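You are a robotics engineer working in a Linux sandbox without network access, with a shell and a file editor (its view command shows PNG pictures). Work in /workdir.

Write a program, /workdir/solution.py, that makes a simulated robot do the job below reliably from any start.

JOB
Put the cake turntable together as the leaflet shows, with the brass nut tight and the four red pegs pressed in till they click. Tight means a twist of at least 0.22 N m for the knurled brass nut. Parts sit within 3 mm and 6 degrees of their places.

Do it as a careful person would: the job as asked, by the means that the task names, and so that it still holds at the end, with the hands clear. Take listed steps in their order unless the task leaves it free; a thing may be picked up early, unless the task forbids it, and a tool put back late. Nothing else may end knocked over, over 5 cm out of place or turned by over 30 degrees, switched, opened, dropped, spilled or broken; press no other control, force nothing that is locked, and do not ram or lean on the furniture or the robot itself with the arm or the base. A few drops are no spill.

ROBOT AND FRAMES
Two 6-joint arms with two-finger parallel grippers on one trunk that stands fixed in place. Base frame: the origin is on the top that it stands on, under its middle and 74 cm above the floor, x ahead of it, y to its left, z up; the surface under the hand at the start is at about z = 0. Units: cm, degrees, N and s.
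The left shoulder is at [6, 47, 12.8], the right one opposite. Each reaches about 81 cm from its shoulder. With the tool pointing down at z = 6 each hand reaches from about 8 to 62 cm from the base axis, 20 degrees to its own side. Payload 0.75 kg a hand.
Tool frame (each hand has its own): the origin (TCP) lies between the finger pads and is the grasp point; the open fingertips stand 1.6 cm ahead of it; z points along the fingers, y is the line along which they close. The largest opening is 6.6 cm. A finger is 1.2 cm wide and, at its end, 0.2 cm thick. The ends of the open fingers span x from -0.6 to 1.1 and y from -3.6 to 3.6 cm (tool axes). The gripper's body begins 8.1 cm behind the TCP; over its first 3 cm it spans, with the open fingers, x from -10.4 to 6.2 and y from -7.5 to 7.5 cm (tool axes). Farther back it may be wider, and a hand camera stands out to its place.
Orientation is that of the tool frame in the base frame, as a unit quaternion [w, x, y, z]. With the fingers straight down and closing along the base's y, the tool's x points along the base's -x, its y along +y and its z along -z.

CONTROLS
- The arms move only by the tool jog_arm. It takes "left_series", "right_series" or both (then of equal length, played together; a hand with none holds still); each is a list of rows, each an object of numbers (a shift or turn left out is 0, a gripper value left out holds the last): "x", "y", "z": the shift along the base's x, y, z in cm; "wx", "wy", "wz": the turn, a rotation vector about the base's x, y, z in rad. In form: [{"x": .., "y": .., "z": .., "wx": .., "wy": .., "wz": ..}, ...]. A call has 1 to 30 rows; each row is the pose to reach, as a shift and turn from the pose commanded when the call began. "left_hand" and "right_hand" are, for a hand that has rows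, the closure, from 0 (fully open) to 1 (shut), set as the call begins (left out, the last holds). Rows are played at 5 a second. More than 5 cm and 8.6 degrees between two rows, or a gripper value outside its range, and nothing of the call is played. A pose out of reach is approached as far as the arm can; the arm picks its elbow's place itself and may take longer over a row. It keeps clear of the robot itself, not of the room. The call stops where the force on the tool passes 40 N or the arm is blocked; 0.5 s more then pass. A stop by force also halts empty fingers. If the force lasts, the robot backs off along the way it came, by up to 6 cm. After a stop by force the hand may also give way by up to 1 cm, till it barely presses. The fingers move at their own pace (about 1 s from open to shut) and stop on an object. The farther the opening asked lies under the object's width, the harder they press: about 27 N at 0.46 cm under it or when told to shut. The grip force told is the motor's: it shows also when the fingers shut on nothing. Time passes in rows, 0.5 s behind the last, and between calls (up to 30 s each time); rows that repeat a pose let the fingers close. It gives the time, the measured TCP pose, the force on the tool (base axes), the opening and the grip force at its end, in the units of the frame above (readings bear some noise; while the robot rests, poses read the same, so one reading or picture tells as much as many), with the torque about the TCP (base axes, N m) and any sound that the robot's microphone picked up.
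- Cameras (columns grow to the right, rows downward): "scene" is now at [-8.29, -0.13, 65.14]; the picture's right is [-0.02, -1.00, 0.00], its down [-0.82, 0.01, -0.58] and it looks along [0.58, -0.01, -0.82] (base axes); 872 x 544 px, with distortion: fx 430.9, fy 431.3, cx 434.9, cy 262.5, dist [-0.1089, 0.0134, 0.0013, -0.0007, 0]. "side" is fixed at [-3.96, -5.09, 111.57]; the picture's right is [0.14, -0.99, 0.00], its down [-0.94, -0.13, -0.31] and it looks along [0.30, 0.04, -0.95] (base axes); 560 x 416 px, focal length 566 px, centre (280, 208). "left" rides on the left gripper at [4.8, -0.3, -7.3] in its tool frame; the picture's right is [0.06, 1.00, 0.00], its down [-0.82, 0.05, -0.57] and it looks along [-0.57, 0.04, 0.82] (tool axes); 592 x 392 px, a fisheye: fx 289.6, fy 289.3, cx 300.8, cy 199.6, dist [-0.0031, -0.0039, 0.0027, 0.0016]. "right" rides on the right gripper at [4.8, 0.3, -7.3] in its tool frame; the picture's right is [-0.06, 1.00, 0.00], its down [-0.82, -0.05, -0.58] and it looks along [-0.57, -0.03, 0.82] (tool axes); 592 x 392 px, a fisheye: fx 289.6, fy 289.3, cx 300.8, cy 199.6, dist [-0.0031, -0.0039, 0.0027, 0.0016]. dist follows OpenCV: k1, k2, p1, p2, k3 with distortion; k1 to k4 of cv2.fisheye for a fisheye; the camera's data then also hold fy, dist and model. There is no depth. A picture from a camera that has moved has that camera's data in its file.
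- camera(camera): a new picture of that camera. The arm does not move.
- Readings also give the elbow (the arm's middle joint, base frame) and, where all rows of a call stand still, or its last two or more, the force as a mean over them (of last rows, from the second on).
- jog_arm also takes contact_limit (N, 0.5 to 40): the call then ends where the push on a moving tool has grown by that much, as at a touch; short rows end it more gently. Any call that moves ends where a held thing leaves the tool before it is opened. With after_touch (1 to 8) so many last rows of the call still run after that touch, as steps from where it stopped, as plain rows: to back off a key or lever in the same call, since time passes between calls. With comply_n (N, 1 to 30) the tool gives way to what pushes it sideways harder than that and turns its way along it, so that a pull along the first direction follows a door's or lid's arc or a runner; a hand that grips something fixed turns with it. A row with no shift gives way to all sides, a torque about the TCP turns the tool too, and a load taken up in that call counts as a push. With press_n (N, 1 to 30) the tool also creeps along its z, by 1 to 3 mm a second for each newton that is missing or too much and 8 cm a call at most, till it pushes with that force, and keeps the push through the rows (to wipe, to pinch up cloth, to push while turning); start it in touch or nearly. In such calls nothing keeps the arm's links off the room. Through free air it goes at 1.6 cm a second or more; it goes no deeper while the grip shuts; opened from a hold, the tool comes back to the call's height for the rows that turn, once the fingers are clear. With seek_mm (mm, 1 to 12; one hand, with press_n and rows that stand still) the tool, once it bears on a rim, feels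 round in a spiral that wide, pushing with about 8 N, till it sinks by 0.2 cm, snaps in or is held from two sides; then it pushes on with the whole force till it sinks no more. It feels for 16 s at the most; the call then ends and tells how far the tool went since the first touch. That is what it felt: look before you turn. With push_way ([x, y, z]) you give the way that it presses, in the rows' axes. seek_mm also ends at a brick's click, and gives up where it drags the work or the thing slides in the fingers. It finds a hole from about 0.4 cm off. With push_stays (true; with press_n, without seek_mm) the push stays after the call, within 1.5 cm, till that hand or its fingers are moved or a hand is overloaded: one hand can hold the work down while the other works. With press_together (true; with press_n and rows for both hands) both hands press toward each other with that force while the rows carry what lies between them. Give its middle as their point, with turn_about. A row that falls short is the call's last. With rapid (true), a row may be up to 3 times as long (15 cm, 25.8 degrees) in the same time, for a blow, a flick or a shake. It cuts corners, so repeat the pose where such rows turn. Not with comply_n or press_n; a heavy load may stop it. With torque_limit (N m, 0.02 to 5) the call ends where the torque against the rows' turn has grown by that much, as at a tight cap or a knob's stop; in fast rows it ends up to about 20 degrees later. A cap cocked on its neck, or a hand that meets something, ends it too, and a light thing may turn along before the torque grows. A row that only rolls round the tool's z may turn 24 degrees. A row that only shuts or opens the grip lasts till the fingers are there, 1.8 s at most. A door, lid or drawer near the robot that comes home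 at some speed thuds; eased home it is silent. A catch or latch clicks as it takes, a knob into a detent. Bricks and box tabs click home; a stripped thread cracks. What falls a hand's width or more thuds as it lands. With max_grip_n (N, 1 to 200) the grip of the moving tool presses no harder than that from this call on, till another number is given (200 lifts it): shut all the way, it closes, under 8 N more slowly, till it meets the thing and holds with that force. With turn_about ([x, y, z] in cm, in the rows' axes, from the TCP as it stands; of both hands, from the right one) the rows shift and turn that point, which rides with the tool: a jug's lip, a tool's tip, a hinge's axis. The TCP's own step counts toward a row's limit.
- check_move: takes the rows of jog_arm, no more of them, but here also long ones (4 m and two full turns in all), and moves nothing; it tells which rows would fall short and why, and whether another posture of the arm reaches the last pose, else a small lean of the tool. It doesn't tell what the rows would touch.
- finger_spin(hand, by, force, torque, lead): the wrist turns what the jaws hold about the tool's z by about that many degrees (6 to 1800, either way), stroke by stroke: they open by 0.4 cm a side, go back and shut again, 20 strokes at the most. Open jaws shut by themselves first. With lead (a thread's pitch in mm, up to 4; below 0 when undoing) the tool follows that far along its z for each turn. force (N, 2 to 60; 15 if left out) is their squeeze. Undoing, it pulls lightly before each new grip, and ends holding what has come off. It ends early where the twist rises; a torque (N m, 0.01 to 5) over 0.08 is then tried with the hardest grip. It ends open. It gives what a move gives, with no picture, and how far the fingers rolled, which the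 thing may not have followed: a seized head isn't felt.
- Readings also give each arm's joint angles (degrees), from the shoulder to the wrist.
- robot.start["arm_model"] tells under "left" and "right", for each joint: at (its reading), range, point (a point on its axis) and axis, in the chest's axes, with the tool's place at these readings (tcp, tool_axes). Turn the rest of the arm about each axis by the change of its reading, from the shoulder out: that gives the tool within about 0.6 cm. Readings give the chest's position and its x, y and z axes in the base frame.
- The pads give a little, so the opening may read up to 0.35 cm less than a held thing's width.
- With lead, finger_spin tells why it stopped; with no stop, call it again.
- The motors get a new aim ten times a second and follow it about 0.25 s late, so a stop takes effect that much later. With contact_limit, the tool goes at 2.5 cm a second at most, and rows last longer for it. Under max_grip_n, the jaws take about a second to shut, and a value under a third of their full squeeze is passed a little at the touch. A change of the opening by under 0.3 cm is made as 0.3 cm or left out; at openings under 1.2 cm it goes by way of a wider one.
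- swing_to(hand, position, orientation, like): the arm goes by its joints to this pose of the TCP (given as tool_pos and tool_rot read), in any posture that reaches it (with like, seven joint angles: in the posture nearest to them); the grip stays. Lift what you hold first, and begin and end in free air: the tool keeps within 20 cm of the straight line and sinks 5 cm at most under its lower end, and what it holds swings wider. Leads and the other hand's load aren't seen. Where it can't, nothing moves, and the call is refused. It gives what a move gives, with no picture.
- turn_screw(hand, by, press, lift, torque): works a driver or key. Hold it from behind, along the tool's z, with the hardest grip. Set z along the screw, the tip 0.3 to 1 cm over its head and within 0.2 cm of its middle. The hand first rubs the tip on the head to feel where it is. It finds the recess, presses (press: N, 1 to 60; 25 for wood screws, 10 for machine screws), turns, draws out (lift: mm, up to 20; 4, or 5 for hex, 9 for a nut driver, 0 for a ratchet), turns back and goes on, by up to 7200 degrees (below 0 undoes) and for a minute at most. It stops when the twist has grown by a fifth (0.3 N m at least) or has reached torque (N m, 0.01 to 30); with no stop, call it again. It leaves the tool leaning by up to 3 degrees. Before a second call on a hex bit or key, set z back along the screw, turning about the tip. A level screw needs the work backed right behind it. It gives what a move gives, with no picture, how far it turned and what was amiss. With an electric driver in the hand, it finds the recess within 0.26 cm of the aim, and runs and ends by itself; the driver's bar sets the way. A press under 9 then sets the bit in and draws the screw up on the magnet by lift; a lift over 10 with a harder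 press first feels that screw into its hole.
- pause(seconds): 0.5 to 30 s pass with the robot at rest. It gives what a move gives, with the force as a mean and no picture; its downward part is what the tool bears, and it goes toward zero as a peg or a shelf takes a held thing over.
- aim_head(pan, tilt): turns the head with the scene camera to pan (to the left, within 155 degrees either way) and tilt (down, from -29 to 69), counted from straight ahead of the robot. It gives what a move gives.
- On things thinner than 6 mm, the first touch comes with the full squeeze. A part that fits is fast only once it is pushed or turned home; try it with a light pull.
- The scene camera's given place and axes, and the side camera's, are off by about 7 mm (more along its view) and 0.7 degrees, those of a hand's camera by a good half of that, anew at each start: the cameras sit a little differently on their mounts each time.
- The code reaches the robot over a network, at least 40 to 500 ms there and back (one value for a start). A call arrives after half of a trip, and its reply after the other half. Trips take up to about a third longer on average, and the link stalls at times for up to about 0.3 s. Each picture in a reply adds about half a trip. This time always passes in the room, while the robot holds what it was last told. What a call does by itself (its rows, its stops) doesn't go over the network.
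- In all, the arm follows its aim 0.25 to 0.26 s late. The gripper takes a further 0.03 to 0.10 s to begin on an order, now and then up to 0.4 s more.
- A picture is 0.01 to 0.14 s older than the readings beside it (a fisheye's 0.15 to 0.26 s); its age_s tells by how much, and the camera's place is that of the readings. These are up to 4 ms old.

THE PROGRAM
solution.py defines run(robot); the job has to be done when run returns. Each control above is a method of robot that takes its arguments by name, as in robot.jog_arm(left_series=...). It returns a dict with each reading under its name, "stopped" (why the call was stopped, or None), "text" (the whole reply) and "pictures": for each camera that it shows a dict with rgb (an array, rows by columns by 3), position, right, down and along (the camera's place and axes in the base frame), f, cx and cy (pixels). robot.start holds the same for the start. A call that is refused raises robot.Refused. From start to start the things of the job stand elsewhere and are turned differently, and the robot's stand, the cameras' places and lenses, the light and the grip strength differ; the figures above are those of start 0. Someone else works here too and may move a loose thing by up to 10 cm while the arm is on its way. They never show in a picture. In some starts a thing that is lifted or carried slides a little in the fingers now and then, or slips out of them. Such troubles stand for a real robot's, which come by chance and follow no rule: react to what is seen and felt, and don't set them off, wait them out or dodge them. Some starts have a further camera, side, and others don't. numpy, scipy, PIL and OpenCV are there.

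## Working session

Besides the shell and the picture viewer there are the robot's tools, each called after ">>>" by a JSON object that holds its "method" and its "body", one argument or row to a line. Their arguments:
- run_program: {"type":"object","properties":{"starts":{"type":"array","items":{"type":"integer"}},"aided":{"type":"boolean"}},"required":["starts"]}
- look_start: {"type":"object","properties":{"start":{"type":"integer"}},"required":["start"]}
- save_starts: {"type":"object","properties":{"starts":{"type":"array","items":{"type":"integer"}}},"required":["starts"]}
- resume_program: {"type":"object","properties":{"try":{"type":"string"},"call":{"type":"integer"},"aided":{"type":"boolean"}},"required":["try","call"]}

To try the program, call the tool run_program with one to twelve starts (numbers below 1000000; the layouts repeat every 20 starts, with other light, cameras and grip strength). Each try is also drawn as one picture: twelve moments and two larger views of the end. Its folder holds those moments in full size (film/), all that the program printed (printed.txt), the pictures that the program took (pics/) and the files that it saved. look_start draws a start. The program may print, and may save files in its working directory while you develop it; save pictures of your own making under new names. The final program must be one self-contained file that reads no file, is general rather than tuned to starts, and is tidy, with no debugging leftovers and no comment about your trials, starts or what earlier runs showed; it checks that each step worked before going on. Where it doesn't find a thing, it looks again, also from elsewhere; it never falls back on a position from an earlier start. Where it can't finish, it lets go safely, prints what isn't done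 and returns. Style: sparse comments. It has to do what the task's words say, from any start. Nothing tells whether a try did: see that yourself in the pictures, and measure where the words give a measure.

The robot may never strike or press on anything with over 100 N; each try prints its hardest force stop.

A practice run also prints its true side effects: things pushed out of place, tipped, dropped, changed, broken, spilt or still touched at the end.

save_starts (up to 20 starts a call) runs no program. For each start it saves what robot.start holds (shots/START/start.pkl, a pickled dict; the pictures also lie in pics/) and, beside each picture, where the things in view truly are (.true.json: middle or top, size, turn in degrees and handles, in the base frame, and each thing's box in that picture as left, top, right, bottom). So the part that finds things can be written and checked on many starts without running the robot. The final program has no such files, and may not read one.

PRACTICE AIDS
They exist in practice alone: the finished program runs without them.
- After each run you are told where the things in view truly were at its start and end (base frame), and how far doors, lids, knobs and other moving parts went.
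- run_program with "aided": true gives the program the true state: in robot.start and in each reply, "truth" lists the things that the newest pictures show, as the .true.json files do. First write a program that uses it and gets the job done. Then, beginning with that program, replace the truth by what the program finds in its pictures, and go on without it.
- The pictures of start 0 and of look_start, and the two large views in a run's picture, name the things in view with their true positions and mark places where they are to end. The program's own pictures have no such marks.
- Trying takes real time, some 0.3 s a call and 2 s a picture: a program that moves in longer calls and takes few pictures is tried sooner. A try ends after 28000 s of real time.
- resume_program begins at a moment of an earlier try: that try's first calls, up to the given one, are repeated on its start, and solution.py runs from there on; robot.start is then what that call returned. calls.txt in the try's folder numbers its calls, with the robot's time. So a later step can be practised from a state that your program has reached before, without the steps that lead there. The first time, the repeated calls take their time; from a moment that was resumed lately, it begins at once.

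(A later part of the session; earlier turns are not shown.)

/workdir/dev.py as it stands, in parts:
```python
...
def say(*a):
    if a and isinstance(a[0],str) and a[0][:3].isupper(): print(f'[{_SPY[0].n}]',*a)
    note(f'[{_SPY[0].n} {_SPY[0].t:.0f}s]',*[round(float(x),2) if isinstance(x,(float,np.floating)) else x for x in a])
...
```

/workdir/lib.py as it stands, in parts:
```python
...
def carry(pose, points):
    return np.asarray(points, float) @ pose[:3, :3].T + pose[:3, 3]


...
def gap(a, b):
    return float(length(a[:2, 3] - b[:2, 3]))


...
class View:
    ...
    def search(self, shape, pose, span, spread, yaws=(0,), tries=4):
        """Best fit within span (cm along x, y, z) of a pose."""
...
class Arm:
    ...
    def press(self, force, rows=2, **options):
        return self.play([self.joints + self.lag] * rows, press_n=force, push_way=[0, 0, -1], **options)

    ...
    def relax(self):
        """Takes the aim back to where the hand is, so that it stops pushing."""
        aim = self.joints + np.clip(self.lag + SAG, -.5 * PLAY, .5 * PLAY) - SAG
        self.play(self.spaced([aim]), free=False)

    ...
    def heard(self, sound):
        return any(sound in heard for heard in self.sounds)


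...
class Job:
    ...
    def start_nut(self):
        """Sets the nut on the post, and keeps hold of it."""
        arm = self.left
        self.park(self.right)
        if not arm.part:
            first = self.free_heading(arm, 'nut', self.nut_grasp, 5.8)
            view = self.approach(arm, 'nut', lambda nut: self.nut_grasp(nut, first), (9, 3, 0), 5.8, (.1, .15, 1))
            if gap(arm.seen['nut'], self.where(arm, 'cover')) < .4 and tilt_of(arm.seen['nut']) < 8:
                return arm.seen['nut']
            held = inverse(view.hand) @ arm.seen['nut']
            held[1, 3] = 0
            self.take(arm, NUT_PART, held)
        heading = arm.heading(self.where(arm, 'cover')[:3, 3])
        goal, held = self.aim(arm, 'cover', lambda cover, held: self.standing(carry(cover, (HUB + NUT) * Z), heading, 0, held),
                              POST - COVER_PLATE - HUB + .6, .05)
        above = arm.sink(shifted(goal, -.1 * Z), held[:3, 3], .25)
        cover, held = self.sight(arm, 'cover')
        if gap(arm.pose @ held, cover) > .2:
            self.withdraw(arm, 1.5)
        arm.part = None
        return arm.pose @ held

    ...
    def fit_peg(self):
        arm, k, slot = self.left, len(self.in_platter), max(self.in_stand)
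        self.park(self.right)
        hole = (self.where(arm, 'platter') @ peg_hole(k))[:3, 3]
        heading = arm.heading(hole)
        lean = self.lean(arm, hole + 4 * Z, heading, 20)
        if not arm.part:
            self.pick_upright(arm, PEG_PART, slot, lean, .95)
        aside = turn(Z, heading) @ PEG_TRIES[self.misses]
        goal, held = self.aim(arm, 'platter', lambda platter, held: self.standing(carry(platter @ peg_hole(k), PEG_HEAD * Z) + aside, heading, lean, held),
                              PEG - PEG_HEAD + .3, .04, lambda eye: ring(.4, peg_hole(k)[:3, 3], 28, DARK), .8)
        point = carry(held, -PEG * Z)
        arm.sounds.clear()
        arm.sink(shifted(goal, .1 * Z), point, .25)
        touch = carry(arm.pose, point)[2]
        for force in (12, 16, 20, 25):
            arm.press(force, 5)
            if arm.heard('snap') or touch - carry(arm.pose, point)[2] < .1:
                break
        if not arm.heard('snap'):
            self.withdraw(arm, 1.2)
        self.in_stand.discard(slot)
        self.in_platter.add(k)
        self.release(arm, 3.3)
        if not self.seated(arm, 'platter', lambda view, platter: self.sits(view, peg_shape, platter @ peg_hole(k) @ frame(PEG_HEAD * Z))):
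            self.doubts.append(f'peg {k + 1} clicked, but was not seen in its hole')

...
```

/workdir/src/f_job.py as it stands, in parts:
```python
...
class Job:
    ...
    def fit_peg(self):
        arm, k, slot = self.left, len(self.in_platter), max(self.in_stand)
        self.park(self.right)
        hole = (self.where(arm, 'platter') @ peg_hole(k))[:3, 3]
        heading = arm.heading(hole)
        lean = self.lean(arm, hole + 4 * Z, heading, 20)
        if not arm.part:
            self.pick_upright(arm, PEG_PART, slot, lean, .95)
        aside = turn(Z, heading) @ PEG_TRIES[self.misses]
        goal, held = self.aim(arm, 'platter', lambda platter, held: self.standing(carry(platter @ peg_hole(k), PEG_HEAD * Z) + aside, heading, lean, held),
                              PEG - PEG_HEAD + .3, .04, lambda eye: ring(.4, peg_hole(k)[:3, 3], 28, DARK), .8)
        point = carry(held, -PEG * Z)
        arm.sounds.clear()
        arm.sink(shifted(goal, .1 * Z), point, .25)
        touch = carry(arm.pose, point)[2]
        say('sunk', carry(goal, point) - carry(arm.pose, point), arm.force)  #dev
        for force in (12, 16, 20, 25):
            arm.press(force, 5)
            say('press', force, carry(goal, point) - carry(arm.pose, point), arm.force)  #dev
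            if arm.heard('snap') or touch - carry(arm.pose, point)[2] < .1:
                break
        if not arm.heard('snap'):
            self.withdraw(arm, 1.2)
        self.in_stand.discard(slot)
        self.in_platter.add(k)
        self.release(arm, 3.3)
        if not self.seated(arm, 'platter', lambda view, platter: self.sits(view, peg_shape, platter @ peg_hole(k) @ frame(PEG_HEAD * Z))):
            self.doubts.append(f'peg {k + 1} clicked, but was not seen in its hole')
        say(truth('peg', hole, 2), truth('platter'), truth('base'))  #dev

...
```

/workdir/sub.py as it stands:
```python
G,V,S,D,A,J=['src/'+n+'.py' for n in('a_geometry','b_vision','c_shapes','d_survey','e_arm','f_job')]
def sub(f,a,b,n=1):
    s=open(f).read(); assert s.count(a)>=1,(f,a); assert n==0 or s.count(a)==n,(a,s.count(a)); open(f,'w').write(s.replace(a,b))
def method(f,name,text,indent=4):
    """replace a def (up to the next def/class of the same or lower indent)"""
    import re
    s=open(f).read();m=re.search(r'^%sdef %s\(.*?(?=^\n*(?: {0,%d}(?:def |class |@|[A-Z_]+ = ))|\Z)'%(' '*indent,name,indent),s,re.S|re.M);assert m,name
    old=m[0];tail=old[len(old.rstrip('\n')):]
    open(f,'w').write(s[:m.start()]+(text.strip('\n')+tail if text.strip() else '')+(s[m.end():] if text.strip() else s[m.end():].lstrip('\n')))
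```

```bash
cd /workdir; cp -r src src_v4; cat > /tmp/e.py <<'EOF'
from sub import *
sub(J, """        touch = carry(arm.pose, point)[2]
        say('sunk', carry(goal, point) - carry(arm.pose, point), arm.force)  #dev
        for force in (12, 16, 20, 25):
            arm.press(force, 5)
            say('press', force, carry(goal, point) - carry(arm.pose, point), arm.force)  #dev
            if arm.heard('snap') or touch - carry(arm.pose, point)[2] < .1:
                break
        if not arm.heard('snap'):
""", """        say('sunk', carry(goal, point) - carry(arm.pose, point), arm.force)  #dev
        for force in (12, 16, 20, 20 + self.misses / 2):
            arm.press(force, 5)
            above = (carry(arm.pose, point) - carry(goal, point))[2]
            say('press', force, carry(goal, point) - carry(arm.pose, point), arm.force)  #dev
            if arm.heard('snap') or above > .6 and force > 12:
                break
        # The click can come late, and lifting a peg that has clicked would lift the platter.
        arm.relax()
        if not arm.heard('snap'):
""")
sub(J, "if gap(arm.pose @ held, cover) > .2:", "if gap(arm.pose @ held, cover) > .3:")
EOF
python3 /tmp/e.py 2>&1 || PYTHONPATH=. python3 /tmp/e.py
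cat > t10.py <<'EOF'
import glob,re,sys
for d in sorted(glob.glob('runs/'+sys.argv[1]+'*')):
    L=open(d+'/said.txt').read().split('\n');seq=[];snap=False;out=[]
    for l in L+['====']:
        if 'heard: snap' in l: snap=True
        m=re.search(r'\] (press \S+|sunk) \[([^\]]*)\]',l)
        if m and 'nut' not in l: seq.append(m[2].split()[2])
        if '====' in l and seq: out.append(('OK ' if snap else 'no ')+'/'.join(seq));seq=[];snap=False
    print(d[5:],' | '.join(out))
EOF
python3 t10.py 030; cat build.py
```

```text
030_start100 OK -0.46/-0.29/0.08 | OK -0.42/-0.22/0.13 | OK -0.64/-0.37/0.01 | OK -0.65/-0.43/-0.
030_start101 no -0.42/-0.3/-0.33 | OK -0.5/-0.1/0.19 | no -0.75/-0.74 | no -0.76/-0.76 | OK -0.46/-0.37
030_start102 OK -0.5/-0.32/0.03 | OK -0.59/-0.26/0.09 | no -0.83/-0.81 | OK -0.7/-0.48/-0.11 | no -0.6/-0.6 | OK -0.7/-0.42/-0.01
030_start103 OK -0.49/-0.25/0.14 | OK -0.59/-0.2/0.14 | OK -0.61/-0.3/0.09 | OK -0.73/-0.55/-0.1
030_start104 no -0.58/-0.59 | OK -0.33/-0.19/0.1 | OK -0.38/-0.15/0.17 | OK -0.53/-0.28/0.05 | OK -0.59/-0.43/-0.08
030_start105 OK -0.63/-0.35/0.01 | no -0.34/-0.26 | OK -0.55/-0.27/0.02 | OK -0.68/-0.25/0.14 | OK -0.52/-0.35/0.02
030_start106 OK -0.55/-0.26/0.08 | OK -0.53/-0.18/0.16 | OK -0.55/-0.29/0.1 | OK -0.75/-0.58/-0.21
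030_start107 no -0.59/-0.56 | no -0.69/-0.62 | OK -0.47/-0.33/0.02 | OK -0.69/-0.38/-0.04 | no -0.57/-0.51 | no -0.84/-0.83 | OK -0.84/-0.66/-0.29 | OK -0.74/-0.6/-0.12
030_start108 OK -0.54/-0.29/0.04 | OK -0.56/-0.2/0.14 | OK -0.46/-0.28/0.06 | OK -0.72/-0.44/0.03
030_start109 no -0.79/-0.77 | OK -0.52/-0.19/0.22 | no -0.76/-0.76 | no -0.49/-0.39 | OK -0.37/-0.24/0.11 | OK -0.52/-0.23/0.15 | OK -0.72/-0.49/-0.09
030_start110 OK -0.62/-0.34/0.05 | OK -0.63/-0.32/0.08 | no -0.6/-0.62 | OK -0.51/-0.31/0.06 | OK -0.62/-0.42/0.04
030_start111 no -0.46/-0.39 | OK -0.44/-0.12/0.09/0.34 | OK -0.71/-0.38/-0.01 | OK -0.4/-0.1/0.28 | OK -0.78/-0.59/-0.36/-0.08
"""build.py final            -> tidy solution.py
   build.py dev [x.py] [try_dir state_name]  -> practice solution.py (x.py may override STEPS/experiment)"""
import sys,glob,re,base64,zlib
src=''.join(open(f).read() for f in sorted(glob.glob('src/*.py')))
clean=''.join(l for l in src.splitlines(True) if not l.rstrip().endswith('#dev'))
open('lib.py','w').write(clean)
if sys.argv[1]=='final': open('solution.py','w').write(clean)
else:
    out=src+'\n\n'+open('dev.py').read()
    for a in sys.argv[2:]:
        if a.endswith('.py'): out+='\n\n'+open(a).read()
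        elif a.endswith('.pkl'): out+='\n_STATE='+repr(base64.b64encode(zlib.compress(open(a,'rb').read())))+'\n'
    open('solution.py','w').write(out)
```

```bash
cd /workdir; python3 build.py dev && python3 -c "import ast;ast.parse(open('solution.py').read())" && grep -n "click can come" -B10 -A8 solution.py | cut -c1-150
```

```text
1743-        point = carry(held, -PEG * Z)
1744-        arm.sounds.clear()
1745-        arm.sink(shifted(goal, .1 * Z), point, .25)
1746-        say('sunk', carry(goal, point) - carry(arm.pose, point), arm.force)  #dev
1747-        for force in (12, 16, 20, 20 + self.misses / 2):
1748-            arm.press(force, 5)
1749-            above = (carry(arm.pose, point) - carry(goal, point))[2]
1750-            say('press', force, carry(goal, point) - carry(arm.pose, point), arm.force)  #dev
1751-            if arm.heard('snap') or above > .6 and force > 12:
1752-                break
1753:        # The click can come late, and lifting a peg that has clicked would lift the platter.
1754-        arm.relax()
1755-        if not arm.heard('snap'):
1756-            self.withdraw(arm, 1.2)
1757-        self.in_stand.discard(slot)
1758-        self.in_platter.add(k)
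1759-        self.release(arm, 3.3)
1760-        if not self.seated(arm, 'platter', lambda view, platter: self.sits(view, peg_shape, platter @ peg_hole(k) @ frame(PEG_HEAD * Z))):
1761-            self.doubts.append(f'peg {k + 1} clicked, but was not seen in its hole')
```

>>> {"method": "run_program", "body": {
  "starts": [112,113,114,115,116,117,118,119,120,121,122,123],
  "aided": true
}}

```text
start 112: the program ran to its end; ended at 1073 s after 831 calls; force stops 0; side effects: none; picture: runs/031_start112/film.png
truly, at the start (base frame, cm): turntable base middle [40.7, 2.4, 5.7], turned -91.0 degrees; roller middle [23.3, -4.2, 3.5], turned -1.0 degrees; roller middle [23.2, -8.9, 3.5], turned -1.0 degrees; roller middle [23.1, -13.6, 3.5], turned -1.0 degrees; roller middle [23.0, -18.3, 3.5], turned -1.0 degrees; roller middle [22.9, -23.0, 3.5], turned -1.0 degrees; roller middle [22.8, -27.7, 3.5], turned -1.0 degrees; roller middle [22.7, -32.4, 3.5], turned -1.0 degrees; roller middle [22.6, -37.1, 3.5], turned -1.0 degrees; roller cover middle [40.2, -27.6, 2.1], turned -81.0 degrees; steel spindle middle [23.0, 17.6, 3.7], turned -91.0 degrees; turntable platter middle [40.5, 32.4, 2.7], turned -91.0 degrees; knurled brass nut middle [24.0, 8.3, 2.0], turned -91.0 degrees; stop peg middle [23.4, 36.0, 3.4], turned -91.0 degrees; stop peg middle [23.3, 31.4, 3.4], turned -91.0 degrees; stop peg middle [23.2, 26.8, 3.4], turned -91.0 degrees
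truly, at the end (base frame, cm): turntable base middle [39.2, 4.7, 5.7], turned -86.0 degrees; roller middle [46.5, 5.1, 7.1], turned 4.0 degrees; roller middle [38.7, 11.9, 7.1], turned 94.0 degrees; roller middle [44.0, 10.1, 7.1], turned 49.0 degrees; roller middle [33.7, 9.3, 7.1], turned -41.0 degrees; roller middle [44.7, -0.2, 7.1], turned -41.0 degrees; roller middle [31.9, 4.1, 7.1], turned 4.0 degrees; roller middle [39.7, -2.7, 7.1], turned -86.0 degrees; roller middle [34.3, -0.9, 7.1], turned 49.0 degrees; roller cover middle [39.2, 4.6, 8.1], turned -42.0 degrees; steel spindle middle [39.2, 4.6, 9.3], turned -97.0 degrees; turntable platter middle [39.2, 4.5, 9.9], turned -97.0 degrees; knurled brass nut middle [39.2, 4.7, 9.4], turned -125.0 degrees; stop peg middle [44.4, 8.6, 11.6], turned -93.0 degrees; stop peg middle [35.1, 9.7, 11.6], turned -104.0 degrees; stop peg middle [34.0, 0.4, 11.6], turned -108.0 degrees
[454] TROUBLE the nut did not come tight
[777] TROUBLE the peg did not go in
Not done: peg 1 clicked, but was not seen in its hole

start 113: the program ran to its end; ended at 823 s after 500 calls; force stops 0; side effects: none; picture: runs/031_start113/film.png
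truly, at the start (base frame, cm): turntable base middle [40.5, 2.7, 5.7], turned -90.0 degrees; roller middle [23.3, -4.4, 3.5], turned 0.0 degrees; roller middle [23.3, -9.1, 3.5], turned 0.0 degrees; roller middle [23.3, -13.8, 3.5], turned 0.0 degrees; roller middle [23.3, -18.5, 3.5], turned 0.0 degrees; roller middle [23.3, -23.2, 3.5], turned 0.0 degrees; roller middle [23.3, -27.9, 3.5], turned 0.0 degrees; roller middle [23.4, -32.6, 3.5], turned 0.0 degrees; roller middle [23.4, -37.3, 3.5], turned 0.0 degrees; roller cover middle [40.7, -27.3, 2.1], turned -80.0 degrees; steel spindle middle [22.4, 17.5, 3.7], turned -90.0 degrees; turntable platter middle [39.6, 32.7, 2.7], turned -90.0 degrees; knurled brass nut middle [23.6, 8.2, 2.0], turned -90.0 degrees; stop peg middle [22.3, 35.9, 3.4], turned -90.0 degrees; stop peg middle [22.4, 31.3, 3.4], turned -90.0 degrees; stop peg middle [22.4, 26.7, 3.4], turned -90.0 degrees
truly, at the end (base frame, cm): turntable base middle [39.1, 4.5, 5.7], turned -85.0 degrees; roller middle [46.3, 5.0, 7.1], turned 5.0 degrees; roller middle [38.5, 11.7, 7.1], turned 95.0 degrees; roller middle [43.8, 10.1, 7.1], turned 50.0 degrees; roller middle [33.6, 9.1, 7.1], turned -40.0 degrees; roller middle [44.7, -0.3, 7.1], turned -40.0 degrees; roller middle [31.7, 3.9, 7.1], turned 5.0 degrees; roller middle [39.6, -2.8, 7.1], turned -85.0 degrees; roller middle [34.2, -1.1, 7.1], turned 50.0 degrees; roller cover middle [39.0, 4.5, 8.1], turned -41.0 degrees; steel spindle middle [39.1, 4.5, 9.3], turned -82.0 degrees; turntable platter middle [39.1, 4.4, 9.9], turned -80.0 degrees; knurled brass nut middle [39.1, 4.5, 9.4], turned -118.0 degrees; stop peg middle [42.9, 9.8, 11.6], turned -79.0 degrees; stop peg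 middle [33.8, 8.2, 11.7], turned -92.0 degrees; stop peg middle [35.3, -0.9, 11.6], turned -103.0 degrees
[429] TROUBLE the peg did not go in
The turntable is assembled.

start 114: the program ran to its end; ended at 770 s after 471 calls; force stops 0; side effects: none; picture: runs/031_start114/film.png
truly, at the start (base frame, cm): turntable base middle [41.8, 2.7, 5.7], turned -91.0 degrees; roller middle [24.5, -4.2, 3.5], turned -1.0 degrees; roller middle [24.5, -8.9, 3.5], turned -1.0 degrees; roller middle [24.4, -13.6, 3.5], turned -1.0 degrees; roller middle [24.4, -18.3, 3.5], turned -1.0 degrees; roller middle [24.3, -23.0, 3.5], turned -1.0 degrees; roller middle [24.3, -27.7, 3.5], turned -1.0 degrees; roller middle [24.2, -32.4, 3.5], turned -1.0 degrees; roller middle [24.2, -37.1, 3.5], turned -1.0 degrees; roller cover middle [41.7, -27.3, 2.1], turned -81.0 degrees; steel spindle middle [24.0, 17.7, 3.7], turned -91.0 degrees; turntable platter middle [41.3, 32.7, 2.7], turned -91.0 degrees; knurled brass nut middle [25.1, 8.3, 2.0], turned -91.0 degrees; stop peg middle [24.2, 36.1, 3.4], turned -91.0 degrees; stop peg middle [24.1, 31.5, 3.4], turned -91.0 degrees; stop peg middle [24.1, 26.9, 3.4], turned -91.0 degrees
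truly, at the end (base frame, cm): turntable base middle [39.9, 5.7, 5.7], turned -82.0 degrees; roller middle [47.1, 6.7, 7.1], turned 8.0 degrees; roller middle [38.9, 12.9, 7.1], turned 98.0 degrees; roller middle [44.2, 11.5, 7.1], turned 53.0 degrees; roller middle [34.0, 10.1, 7.1], turned -37.0 degrees; roller middle [45.7, 1.3, 7.1], turned -37.0 degrees; roller middle [32.7, 4.7, 7.1], turned 8.0 degrees; roller middle [41.0, -1.6, 7.1], turned -82.0 degrees; roller middle [35.5, -0.1, 7.1], turned 53.0 degrees; roller cover middle [39.9, 5.8, 8.1], turned -37.0 degrees; steel spindle middle [39.9, 5.7, 9.3], turned -99.0 degrees; turntable platter middle [40.0, 5.6, 9.9], turned -81.0 degrees; knurled brass nut middle [39.9, 5.7, 9.4], turned 57.0 degrees; stop peg middle [43.9, 11.0, 11.6], turned -82.0 degrees; stop peg middle [34.7, 9.5, 11.6], turned -92.0 degrees; stop peg middle [36.2, 0.3, 11.6], turned -102.0 degrees
The turntable is assembled.

start 115: the program ran to its end; ended at 711 s after 452 calls; force stops 0; side effects: none; picture: runs/031_start115/film.png
truly, at the start (base frame, cm): turntable base middle [40.7, 1.4, 5.7], turned -92.0 degrees; roller middle [23.2, -4.9, 3.5], turned -2.0 degrees; roller middle [23.1, -9.6, 3.5], turned -2.0 degrees; roller middle [22.9, -14.3, 3.5], turned -2.0 degrees; roller middle [22.7, -19.0, 3.5], turned -2.0 degrees; roller middle [22.5, -23.7, 3.5], turned -2.0 degrees; roller middle [22.3, -28.4, 3.5], turned -2.0 degrees; roller middle [22.1, -33.1, 3.5], turned -2.0 degrees; roller middle [22.0, -37.8, 3.5], turned -2.0 degrees; roller cover middle [39.7, -28.6, 2.1], turned -82.0 degrees; steel spindle middle [23.3, 16.9, 3.7], turned -92.0 degrees; turntable platter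 middle [41.1, 31.4, 2.7], turned -92.0 degrees; knurled brass nut middle [24.1, 7.6, 2.0], turned -92.0 degrees; stop peg middle [24.0, 35.3, 3.4], turned -92.0 degrees; stop peg middle [23.8, 30.7, 3.4], turned -92.0 degrees; stop peg middle [23.7, 26.1, 3.4], turned -92.0 degrees
truly, at the end (base frame, cm): turntable base middle [39.0, 4.7, 5.7], turned -83.0 degrees; roller middle [46.2, 5.5, 7.1], turned 7.0 degrees; roller middle [38.0, 11.9, 7.1], turned 97.0 degrees; roller middle [43.5, 10.4, 7.1], turned 52.0 degrees; roller middle [33.3, 9.1, 7.1], turned -38.0 degrees; roller middle [44.8, 0.1, 7.1], turned -38.0 degrees; roller middle [31.8, 3.7, 7.1], turned 7.0 degrees; roller middle [39.9, -2.7, 7.1], turned -83.0 degrees; roller middle [34.4, -1.2, 7.1], turned 52.0 degrees; roller cover middle [38.9, 4.6, 8.1], turned -39.0 degrees; steel spindle middle [39.0, 4.6, 9.3], turned -96.0 degrees; turntable platter middle [39.0, 4.6, 9.9], turned -76.0 degrees; knurled brass nut middle [39.0, 4.7, 9.4], turned -120.0 degrees; stop peg middle [42.5, 10.2, 11.6], turned -80.0 degrees; stop peg middle [33.4, 8.0, 11.6], turned -95.0 degrees; stop peg middle [35.6, -1.1, 11.6], turned -103.0 degrees
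The turntable is assembled.

start 116: the program ran to its end; ended at 694 s after 484 calls; force stops 0; side effects: none; picture: runs/031_start116/film.png
truly, at the start (base frame, cm): turntable base middle [37.2, 3.0, 5.7], turned -90.0 degrees; roller middle [20.0, -4.0, 3.5], turned 0.0 degrees; roller middle [20.0, -8.7, 3.5], turned 0.0 degrees; roller middle [20.0, -13.4, 3.5], turned 0.0 degrees; roller middle [20.0, -18.1, 3.5], turned 0.0 degrees; roller middle [20.0, -22.8, 3.5], turned 0.0 degrees; roller middle [20.0, -27.5, 3.5], turned 0.0 degrees; roller middle [20.0, -32.2, 3.5], turned 0.0 degrees; roller middle [20.0, -36.9, 3.5], turned 0.0 degrees; roller cover middle [37.4, -27.0, 2.1], turned -80.0 degrees; steel spindle middle [19.2, 17.8, 3.7], turned -90.0 degrees; turntable platter middle [36.4, 33.0, 2.7], turned -90.0 degrees; knurled brass nut middle [20.4, 8.5, 2.0], turned -90.0 degrees; stop peg middle [19.2, 36.2, 3.4], turned -90.0 degrees; stop peg middle [19.2, 31.6, 3.4], turned -90.0 degrees; stop peg middle [19.2, 27.0, 3.4], turned -90.0 degrees
truly, at the end (base frame, cm): turntable base middle [36.9, 3.1, 5.7], turned -92.0 degrees; roller middle [37.1, 10.4, 7.1], turned 88.0 degrees; roller middle [42.3, 8.1, 7.1], turned 43.0 degrees; roller middle [44.2, 2.9, 7.1], turned -2.0 degrees; roller middle [32.0, 8.3, 7.1], turned -47.0 degrees; roller middle [42.0, -2.3, 7.1], turned -47.0 degrees; roller middle [29.7, 3.3, 7.1], turned -2.0 degrees; roller middle [36.7, -4.3, 7.1], turned -92.0 degrees; roller middle [31.5, -2.0, 7.1], turned 43.0 degrees; roller cover middle [36.9, 3.0, 8.1], turned -47.0 degrees; steel spindle middle [36.9, 3.1, 9.3], turned -88.0 degrees; turntable platter middle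 [37.0, 3.0, 9.9], turned -86.0 degrees; knurled brass nut middle [36.9, 3.1, 9.4], turned -105.0 degrees; stop peg middle [41.3, 8.0, 11.6], turned -77.0 degrees; stop peg middle [32.0, 7.3, 11.6], turned -91.0 degrees; stop peg middle [32.7, -2.0, 11.6], turned -100.0 degrees
[242] TROUBLE the nut left the hand
[243] LOST nut 0.0
The turntable is assembled.

start 117: the program ran to its end; ended at 761 s after 509 calls; force stops 0; side effects: none; picture: runs/031_start117/film.png
truly, at the start (base frame, cm): turntable base middle [37.2, 3.0, 5.7], turned -90.0 degrees; roller middle [20.0, -4.0, 3.5], turned 0.0 degrees; roller middle [20.0, -8.7, 3.5], turned 0.0 degrees; roller middle [20.0, -13.4, 3.5], turned 0.0 degrees; roller middle [20.0, -18.1, 3.5], turned 0.0 degrees; roller middle [20.0, -22.8, 3.5], turned 0.0 degrees; roller middle [20.0, -27.5, 3.5], turned 0.0 degrees; roller middle [20.0, -32.2, 3.5], turned 0.0 degrees; roller middle [20.0, -36.9, 3.5], turned 0.0 degrees; roller cover middle [37.4, -27.0, 2.1], turned -80.0 degrees; steel spindle middle [19.2, 17.8, 3.7], turned -90.0 degrees; turntable platter middle [36.4, 33.0, 2.7], turned -90.0 degrees; knurled brass nut middle [20.4, 8.5, 2.0], turned -90.0 degrees; stop peg middle [19.2, 36.2, 3.4], turned -90.0 degrees; stop peg middle [19.2, 31.6, 3.4], turned -90.0 degrees; stop peg middle [19.2, 27.0, 3.4], turned -90.0 degrees
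truly, at the end (base frame, cm): turntable base middle [37.1, 3.1, 5.7], turned -91.0 degrees; roller middle [37.2, 10.4, 7.1], turned 89.0 degrees; roller middle [42.3, 8.1, 7.1], turned 44.0 degrees; roller middle [44.3, 2.9, 7.1], turned -1.0 degrees; roller middle [32.1, 8.3, 7.1], turned -46.0 degrees; roller middle [42.1, -2.1, 7.1], turned -46.0 degrees; roller middle [29.8, 3.3, 7.1], turned -1.0 degrees; roller middle [36.9, -4.3, 7.1], turned -91.0 degrees; roller middle [31.7, -2.0, 7.1], turned 44.0 degrees; roller cover middle [37.1, 3.0, 8.1], turned -48.0 degrees; steel spindle middle [37.1, 3.1, 9.3], turned -79.0 degrees; turntable platter middle [37.1, 3.0, 9.9], turned -88.0 degrees; knurled brass nut middle [37.1, 3.1, 9.4], turned -87.0 degrees; stop peg middle [41.6, 7.8, 11.6], turned -78.0 degrees; stop peg middle [32.3, 7.5, 11.6], turned -92.0 degrees; stop peg middle [32.6, -1.8, 11.6], turned -97.0 degrees
The turntable is assembled.

start 118: the program ran to its end; ended at 968 s after 731 calls; force stops 0; side effects: none; picture: runs/031_start118/film.png
truly, at the start (base frame, cm): turntable base middle [37.2, 3.0, 5.7], turned -90.0 degrees; roller middle [20.0, -4.0, 3.5], turned 0.0 degrees; roller middle [20.0, -8.7, 3.5], turned 0.0 degrees; roller middle [20.0, -13.4, 3.5], turned 0.0 degrees; roller middle [20.0, -18.1, 3.5], turned 0.0 degrees; roller middle [20.0, -22.8, 3.5], turned 0.0 degrees; roller middle [20.0, -27.5, 3.5], turned 0.0 degrees; roller middle [20.0, -32.2, 3.5], turned 0.0 degrees; roller middle [20.0, -36.9, 3.5], turned 0.0 degrees; roller cover middle [37.4, -27.0, 2.1], turned -80.0 degrees; steel spindle middle [19.2, 17.8, 3.7], turned -90.0 degrees; turntable platter middle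 [36.4, 33.0, 2.7], turned -90.0 degrees; knurled brass nut middle [20.4, 8.5, 2.0], turned -90.0 degrees; stop peg middle [19.2, 36.2, 3.4], turned -90.0 degrees; stop peg middle [19.2, 31.6, 3.4], turned -90.0 degrees; stop peg middle [19.2, 27.0, 3.4], turned -90.0 degrees
truly, at the end (base frame, cm): turntable base middle [37.2, 3.0, 5.7], turned -90.0 degrees; roller middle [37.3, 10.2, 7.1], turned 90.0 degrees; roller middle [42.4, 8.2, 7.1], turned 45.0 degrees; roller middle [44.5, 3.0, 7.1], turned 0.0 degrees; roller middle [32.1, 8.1, 7.1], turned -45.0 degrees; roller middle [42.4, -2.3, 7.1], turned -45.0 degrees; roller middle [30.0, 3.0, 7.1], turned 0.0 degrees; roller middle [37.2, -4.4, 7.1], turned -90.0 degrees; roller middle [32.0, -2.2, 7.1], turned 45.0 degrees; roller cover middle [37.2, 3.1, 8.1], turned -47.0 degrees; steel spindle middle [37.2, 3.0, 9.3], turned -71.0 degrees; turntable platter middle [37.2, 3.0, 9.9], turned -118.0 degrees; knurled brass nut middle [37.2, 3.0, 9.4], turned 86.0 degrees; stop peg middle [43.5, 4.9, 11.6], turned -107.0 degrees; stop peg middle [35.3, 9.3, 11.6], turned -114.0 degrees; stop peg middle [19.7, 25.9, 3.9], turned -150.0 degrees
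[363] TROUBLE the peg did not go in
[382] TROUBLE the peg did not go in
[457] TROUBLE the peg did not go in
[476] TROUBLE the peg did not go in
[492] TROUBLE the peg did not go in
[515] TROUBLE the peg did not go in
[530] TROUBLE the peg did not go in
[544] TROUBLE the peg did not go in
[563] TROUBLE the peg did not go in
[578] TROUBLE the peg did not go in
[602] TROUBLE the peg did not go in
[628] TROUBLE the peg did not go in
[643] TROUBLE the peg did not go in
[678] TROUBLE the peg did not go in
[699] TROUBLE the peg did not go in
[721] TROUBLE the peg did not go in
Gave up: the peg did not go in
Not done: 2 pegs

start 119: the program ran to its end; ended at 679 s after 486 calls; force stops 0; side effects: none; picture: runs/031_start119/film.png
truly, at the start (base frame, cm): turntable base middle [37.2, 3.0, 5.7], turned -90.0 degrees; roller middle [20.0, -4.0, 3.5], turned 0.0 degrees; roller middle [20.0, -8.7, 3.5], turned 0.0 degrees; roller middle [20.0, -13.4, 3.5], turned 0.0 degrees; roller middle [20.0, -18.1, 3.5], turned 0.0 degrees; roller middle [20.0, -22.8, 3.5], turned 0.0 degrees; roller middle [20.0, -27.5, 3.5], turned 0.0 degrees; roller middle [20.0, -32.2, 3.5], turned 0.0 degrees; roller middle [20.0, -36.9, 3.5], turned 0.0 degrees; roller cover middle [37.4, -27.0, 2.1], turned -80.0 degrees; steel spindle middle [19.2, 17.8, 3.7], turned -90.0 degrees; turntable platter middle [36.4, 33.0, 2.7], turned -90.0 degrees; knurled brass nut middle [20.4, 8.5, 2.0], turned -90.0 degrees; stop peg middle [19.2, 36.2, 3.4], turned -90.0 degrees; stop peg middle [19.2, 31.6, 3.4], turned -90.0 degrees; stop peg middle [19.2, 27.0, 3.4], turned -90.0 degrees
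truly, at the end (base frame, cm): turntable base middle [37.2, 3.0, 5.7], turned -90.0 degrees; roller middle [44.5, 3.0, 7.1], turned 0.0 degrees; roller middle [37.2, 10.3, 7.1], turned 90.0 degrees; roller middle [42.4, 8.2, 7.1], turned 45.0 degrees; roller middle [32.1, 8.1, 7.1], turned -45.0 degrees; roller middle [42.3, -2.1, 7.1], turned -45.0 degrees; roller middle [30.0, 3.0, 7.1], turned 0.0 degrees; roller middle [37.2, -4.4, 7.1], turned -90.0 degrees; roller middle [32.0, -2.1, 7.1], turned 45.0 degrees; roller cover middle [37.2, 2.9, 8.1], turned -45.0 degrees; steel spindle middle [37.2, 3.0, 9.3], turned -86.0 degrees; turntable platter middle [37.3, 2.9, 9.9], turned -91.0 degrees; knurled brass nut middle [37.2, 3.0, 9.4], turned -101.0 degrees; stop peg middle [42.0, 7.5, 11.6], turned -83.0 degrees; stop peg middle [32.7, 7.7, 11.6], turned -93.0 degrees; stop peg middle [32.5, -1.6, 11.6], turned -101.0 degrees
[435] TROUBLE the peg did not go in
The turntable is assembled.

start 120: the program ran to its end; ended at 838 s after 514 calls; force stops 0; side effects: none; picture: runs/031_start120/film.png
truly, at the start (base frame, cm): turntable base middle [39.5, -2.4, 5.7], turned -84.0 degrees; roller middle [24.0, -4.0, 3.5], turned 0.0 degrees; roller middle [24.1, -8.7, 3.5], turned 0.0 degrees; roller middle [24.1, -13.4, 3.5], turned 0.0 degrees; roller middle [24.1, -18.1, 3.5], turned 0.0 degrees; roller middle [24.2, -22.8, 3.5], turned 0.0 degrees; roller middle [24.2, -27.5, 3.5], turned 0.0 degrees; roller middle [24.2, -32.2, 3.5], turned 0.0 degrees; roller middle [24.3, -36.9, 3.5], turned 0.0 degrees; roller cover middle [41.6, -26.8, 2.1], turned -80.0 degrees; steel spindle middle [23.1, 17.8, 3.7], turned -90.0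 degrees; turntable platter middle [40.1, 33.2, 2.7], turned -90.0 degrees; knurled brass nut middle [24.3, 8.5, 2.0], turned -90.0 degrees; stop peg middle [22.9, 36.2, 3.4], turned -90.0 degrees; stop peg middle [23.0, 31.6, 3.4], turned -90.0 degrees; stop peg middle [23.0, 27.0, 3.4], turned -90.0 degrees
truly, at the end (base frame, cm): turntable base middle [35.9, 2.7, 5.7], turned -88.0 degrees; roller middle [35.7, 9.9, 7.1], turned 91.0 degrees; roller middle [41.0, 8.0, 7.1], turned 47.0 degrees; roller middle [43.2, 2.9, 7.1], turned 1.0 degrees; roller middle [30.6, 7.6, 7.1], turned -43.0 degrees; roller middle [41.3, -2.4, 7.1], turned -44.0 degrees; roller middle [28.5, 2.5, 7.1], turned 2.0 degrees; roller middle [36.1, -4.7, 7.1], turned -88.0 degrees; roller middle [30.8, -2.7, 7.1], turned 47.0 degrees; roller cover middle [35.9, 2.7, 8.1], turned -43.0 degrees; steel spindle middle [35.9, 2.7, 9.3], turned -92.0 degrees; turntable platter middle [35.8, 2.8, 9.9], turned -89.0 degrees; knurled brass nut middle [35.9, 2.7, 9.4], turned 104.0 degrees; stop peg middle [40.4, 7.6, 11.6], turned -88.0 degrees; stop peg middle [31.1, 7.3, 11.6], turned -97.0 degrees; stop peg middle [31.3, -2.0, 11.6], turned -104.0 degrees
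The turntable is assembled.

start 121: the program ran to its end; ended at 872 s after 693 calls; force stops 0; side effects: none; picture: runs/031_start121/film.png
truly, at the start (base frame, cm): turntable base middle [40.3, 2.6, 5.7], turned -90.0 degrees; roller middle [23.1, -4.4, 3.5], turned 0.0 degrees; roller middle [23.1, -9.1, 3.5], turned 0.0 degrees; roller middle [23.1, -13.8, 3.5], turned 0.0 degrees; roller middle [23.1, -18.5, 3.5], turned 0.0 degrees; roller middle [23.0, -23.2, 3.5], turned 0.0 degrees; roller middle [23.0, -27.9, 3.5], turned 0.0 degrees; roller middle [23.0, -32.6, 3.5], turned 0.0 degrees; roller middle [23.0, -37.3, 3.5], turned 0.0 degrees; roller cover middle [40.4, -27.4, 2.1], turned -80.0 degrees; steel spindle middle [22.4, 17.4, 3.7], turned -90.0 degrees; turntable platter middle [39.6, 32.6, 2.7], turned -90.0 degrees; knurled brass nut middle [23.5, 8.1, 2.0], turned -90.0 degrees; stop peg middle [22.4, 35.8, 3.4], turned -90.0 degrees; stop peg middle [22.4, 31.2, 3.4], turned -90.0 degrees; stop peg middle [22.4, 26.6, 3.4], turned -90.0 degrees
truly, at the end (base frame, cm): turntable base middle [38.1, 5.4, 5.7], turned -85.0 degrees; roller middle [45.4, 6.0, 7.1], turned 5.0 degrees; roller middle [37.4, 12.6, 7.1], turned 95.0 degrees; roller middle [42.8, 11.1, 7.1], turned 50.0 degrees; roller middle [32.5, 10.0, 7.1], turned -40.0 degrees; roller middle [43.7, 0.6, 7.1], turned -40.0 degrees; roller middle [30.8, 4.8, 7.1], turned 4.0 degrees; roller middle [38.6, -1.8, 7.1], turned -85.0 degrees; roller middle [33.3, -0.2, 7.1], turned 50.0 degrees; roller cover middle [38.0, 5.4, 8.1], turned -42.0 degrees; steel spindle middle [38.1, 5.5, 9.3], turned -90.0 degrees; turntable platter middle [38.1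, 5.4, 9.9], turned -80.0 degrees; knurled brass nut middle [38.1, 5.4, 9.4], turned -131.0 degrees; stop peg middle [41.9, 10.8, 11.6], turned -81.0 degrees; stop peg middle [32.7, 9.3, 11.6], turned -91.0 degrees; stop peg middle [34.3, 0.1, 11.6], turned -102.0 degrees
[130] TROUBLE the roller did not go in
[472] TROUBLE the peg did not go in
[498] TROUBLE the peg did not go in
[524] TROUBLE the peg did not go in
[537] TROUBLE the peg did not go in
[613] TROUBLE the peg did not go in
[662] TROUBLE the peg did not go in
The turntable is assembled.

start 122: the program ran to its end; ended at 802 s after 489 calls; force stops 0; side effects: none; picture: runs/031_start122/film.png
truly, at the start (base frame, cm): turntable base middle [40.5, 2.7, 5.7], turned -89.0 degrees; roller middle [23.4, -4.6, 3.5], turned 1.0 degrees; roller middle [23.4, -9.3, 3.5], turned 1.0 degrees; roller middle [23.5, -14.0, 3.5], turned 1.0 degrees; roller middle [23.6, -18.7, 3.5], turned 1.0 degrees; roller middle [23.6, -23.4, 3.5], turned 1.0 degrees; roller middle [23.7, -28.1, 3.5], turned 1.0 degrees; roller middle [23.7, -32.8, 3.5], turned 1.0 degrees; roller middle [23.8, -37.5, 3.5], turned 1.0 degrees; roller cover middle [41.1, -27.3, 2.1], turned -79.0 degrees; steel spindle middle [22.3, 17.3, 3.7], turned -89.0 degrees; turntable platter middle [39.3, 32.7, 2.7], turned -89.0 degrees; knurled brass nut middle [23.6, 8.0, 2.0], turned -89.0 degrees; stop peg middle [22.0, 35.7, 3.4], turned -89.0 degrees; stop peg middle [22.1, 31.1, 3.4], turned -89.0 degrees; stop peg middle [22.2, 26.5, 3.4], turned -89.0 degrees
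truly, at the end (base frame, cm): turntable base middle [38.7, 5.2, 5.7], turned -84.0 degrees; roller middle [45.9, 5.9, 7.1], turned 6.0 degrees; roller middle [38.0, 12.5, 7.1], turned 96.0 degrees; roller middle [43.4, 10.9, 7.1], turned 51.0 degrees; roller middle [33.0, 9.9, 7.1], turned -39.0 degrees; roller middle [44.3, 0.5, 7.1], turned -39.0 degrees; roller middle [31.4, 4.5, 7.1], turned 6.0 degrees; roller middle [39.4, -2.1, 7.1], turned -84.0 degrees; roller middle [34.1, -0.4, 7.1], turned 51.0 degrees; roller cover middle [38.7, 5.2, 8.1], turned -41.0 degrees; steel spindle middle [38.7, 5.2, 9.3], turned -91.0 degrees; turntable platter middle [38.8, 5.1, 9.9], turned -86.0 degrees; knurled brass nut middle [38.7, 5.2, 9.4], turned -119.0 degrees; stop peg middle [43.1, 10.1, 11.6], turned -84.0 degrees; stop peg middle [33.8, 9.4, 11.6], turned -98.0 degrees; stop peg middle [34.5, 0.1, 11.6], turned -102.0 degrees
The turntable is assembled.

start 123: the program ran to its end; ended at 710 s after 478 calls; force stops 0; side effects: none; picture: runs/031_start123/film.png
truly, at the start (base frame, cm): turntable base middle [37.2, 3.0, 5.7], turned -90.0 degrees; roller middle [20.0, -4.0, 3.5], turned 0.0 degrees; roller middle [20.0, -8.7, 3.5], turned 0.0 degrees; roller middle [20.0, -13.4, 3.5], turned 0.0 degrees; roller middle [20.0, -18.1, 3.5], turned 0.0 degrees; roller middle [20.0, -22.8, 3.5], turned 0.0 degrees; roller middle [20.0, -27.5, 3.5], turned 0.0 degrees; roller middle [20.0, -32.2, 3.5], turned 0.0 degrees; roller middle [20.0, -36.9, 3.5], turned 0.0 degrees; roller cover middle [37.4, -27.0, 2.1], turned -80.0 degrees; steel spindle middle [19.2, 17.8, 3.7], turned -90.0 degrees; turntable platter middle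 [36.4, 33.0, 2.7], turned -90.0 degrees; knurled brass nut middle [20.4, 8.5, 2.0], turned -90.0 degrees; stop peg middle [19.2, 36.2, 3.4], turned -90.0 degrees; stop peg middle [19.2, 31.6, 3.4], turned -90.0 degrees; stop peg middle [19.2, 27.0, 3.4], turned -90.0 degrees
truly, at the end (base frame, cm): turntable base middle [37.2, 3.0, 5.7], turned -90.0 degrees; roller middle [37.3, 10.4, 7.1], turned 90.0 degrees; roller middle [42.4, 8.2, 7.1], turned 45.0 degrees; roller middle [44.6, 3.0, 7.1], turned 0.0 degrees; roller middle [32.1, 8.2, 7.1], turned -45.0 degrees; roller middle [42.3, -2.2, 7.1], turned -45.0 degrees; roller middle [29.8, 3.1, 7.1], turned 0.0 degrees; roller middle [37.1, -4.3, 7.1], turned -90.0 degrees; roller middle [32.0, -2.0, 7.1], turned 45.0 degrees; roller cover middle [37.2, 3.1, 8.1], turned -47.0 degrees; steel spindle middle [37.2, 3.0, 9.3], turned -83.0 degrees; turntable platter middle [37.3, 3.1, 9.9], turned -86.0 degrees; knurled brass nut middle [37.2, 3.0, 9.4], turned -84.0 degrees; stop peg middle [41.6, 8.1, 11.6], turned -75.0 degrees; stop peg middle [32.3, 7.4, 11.6], turned -85.0 degrees; stop peg middle [33.0, -1.9, 11.6], turned -94.0 degrees
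[125] TROUBLE the roller did not go in
The turntable is assembled.
```

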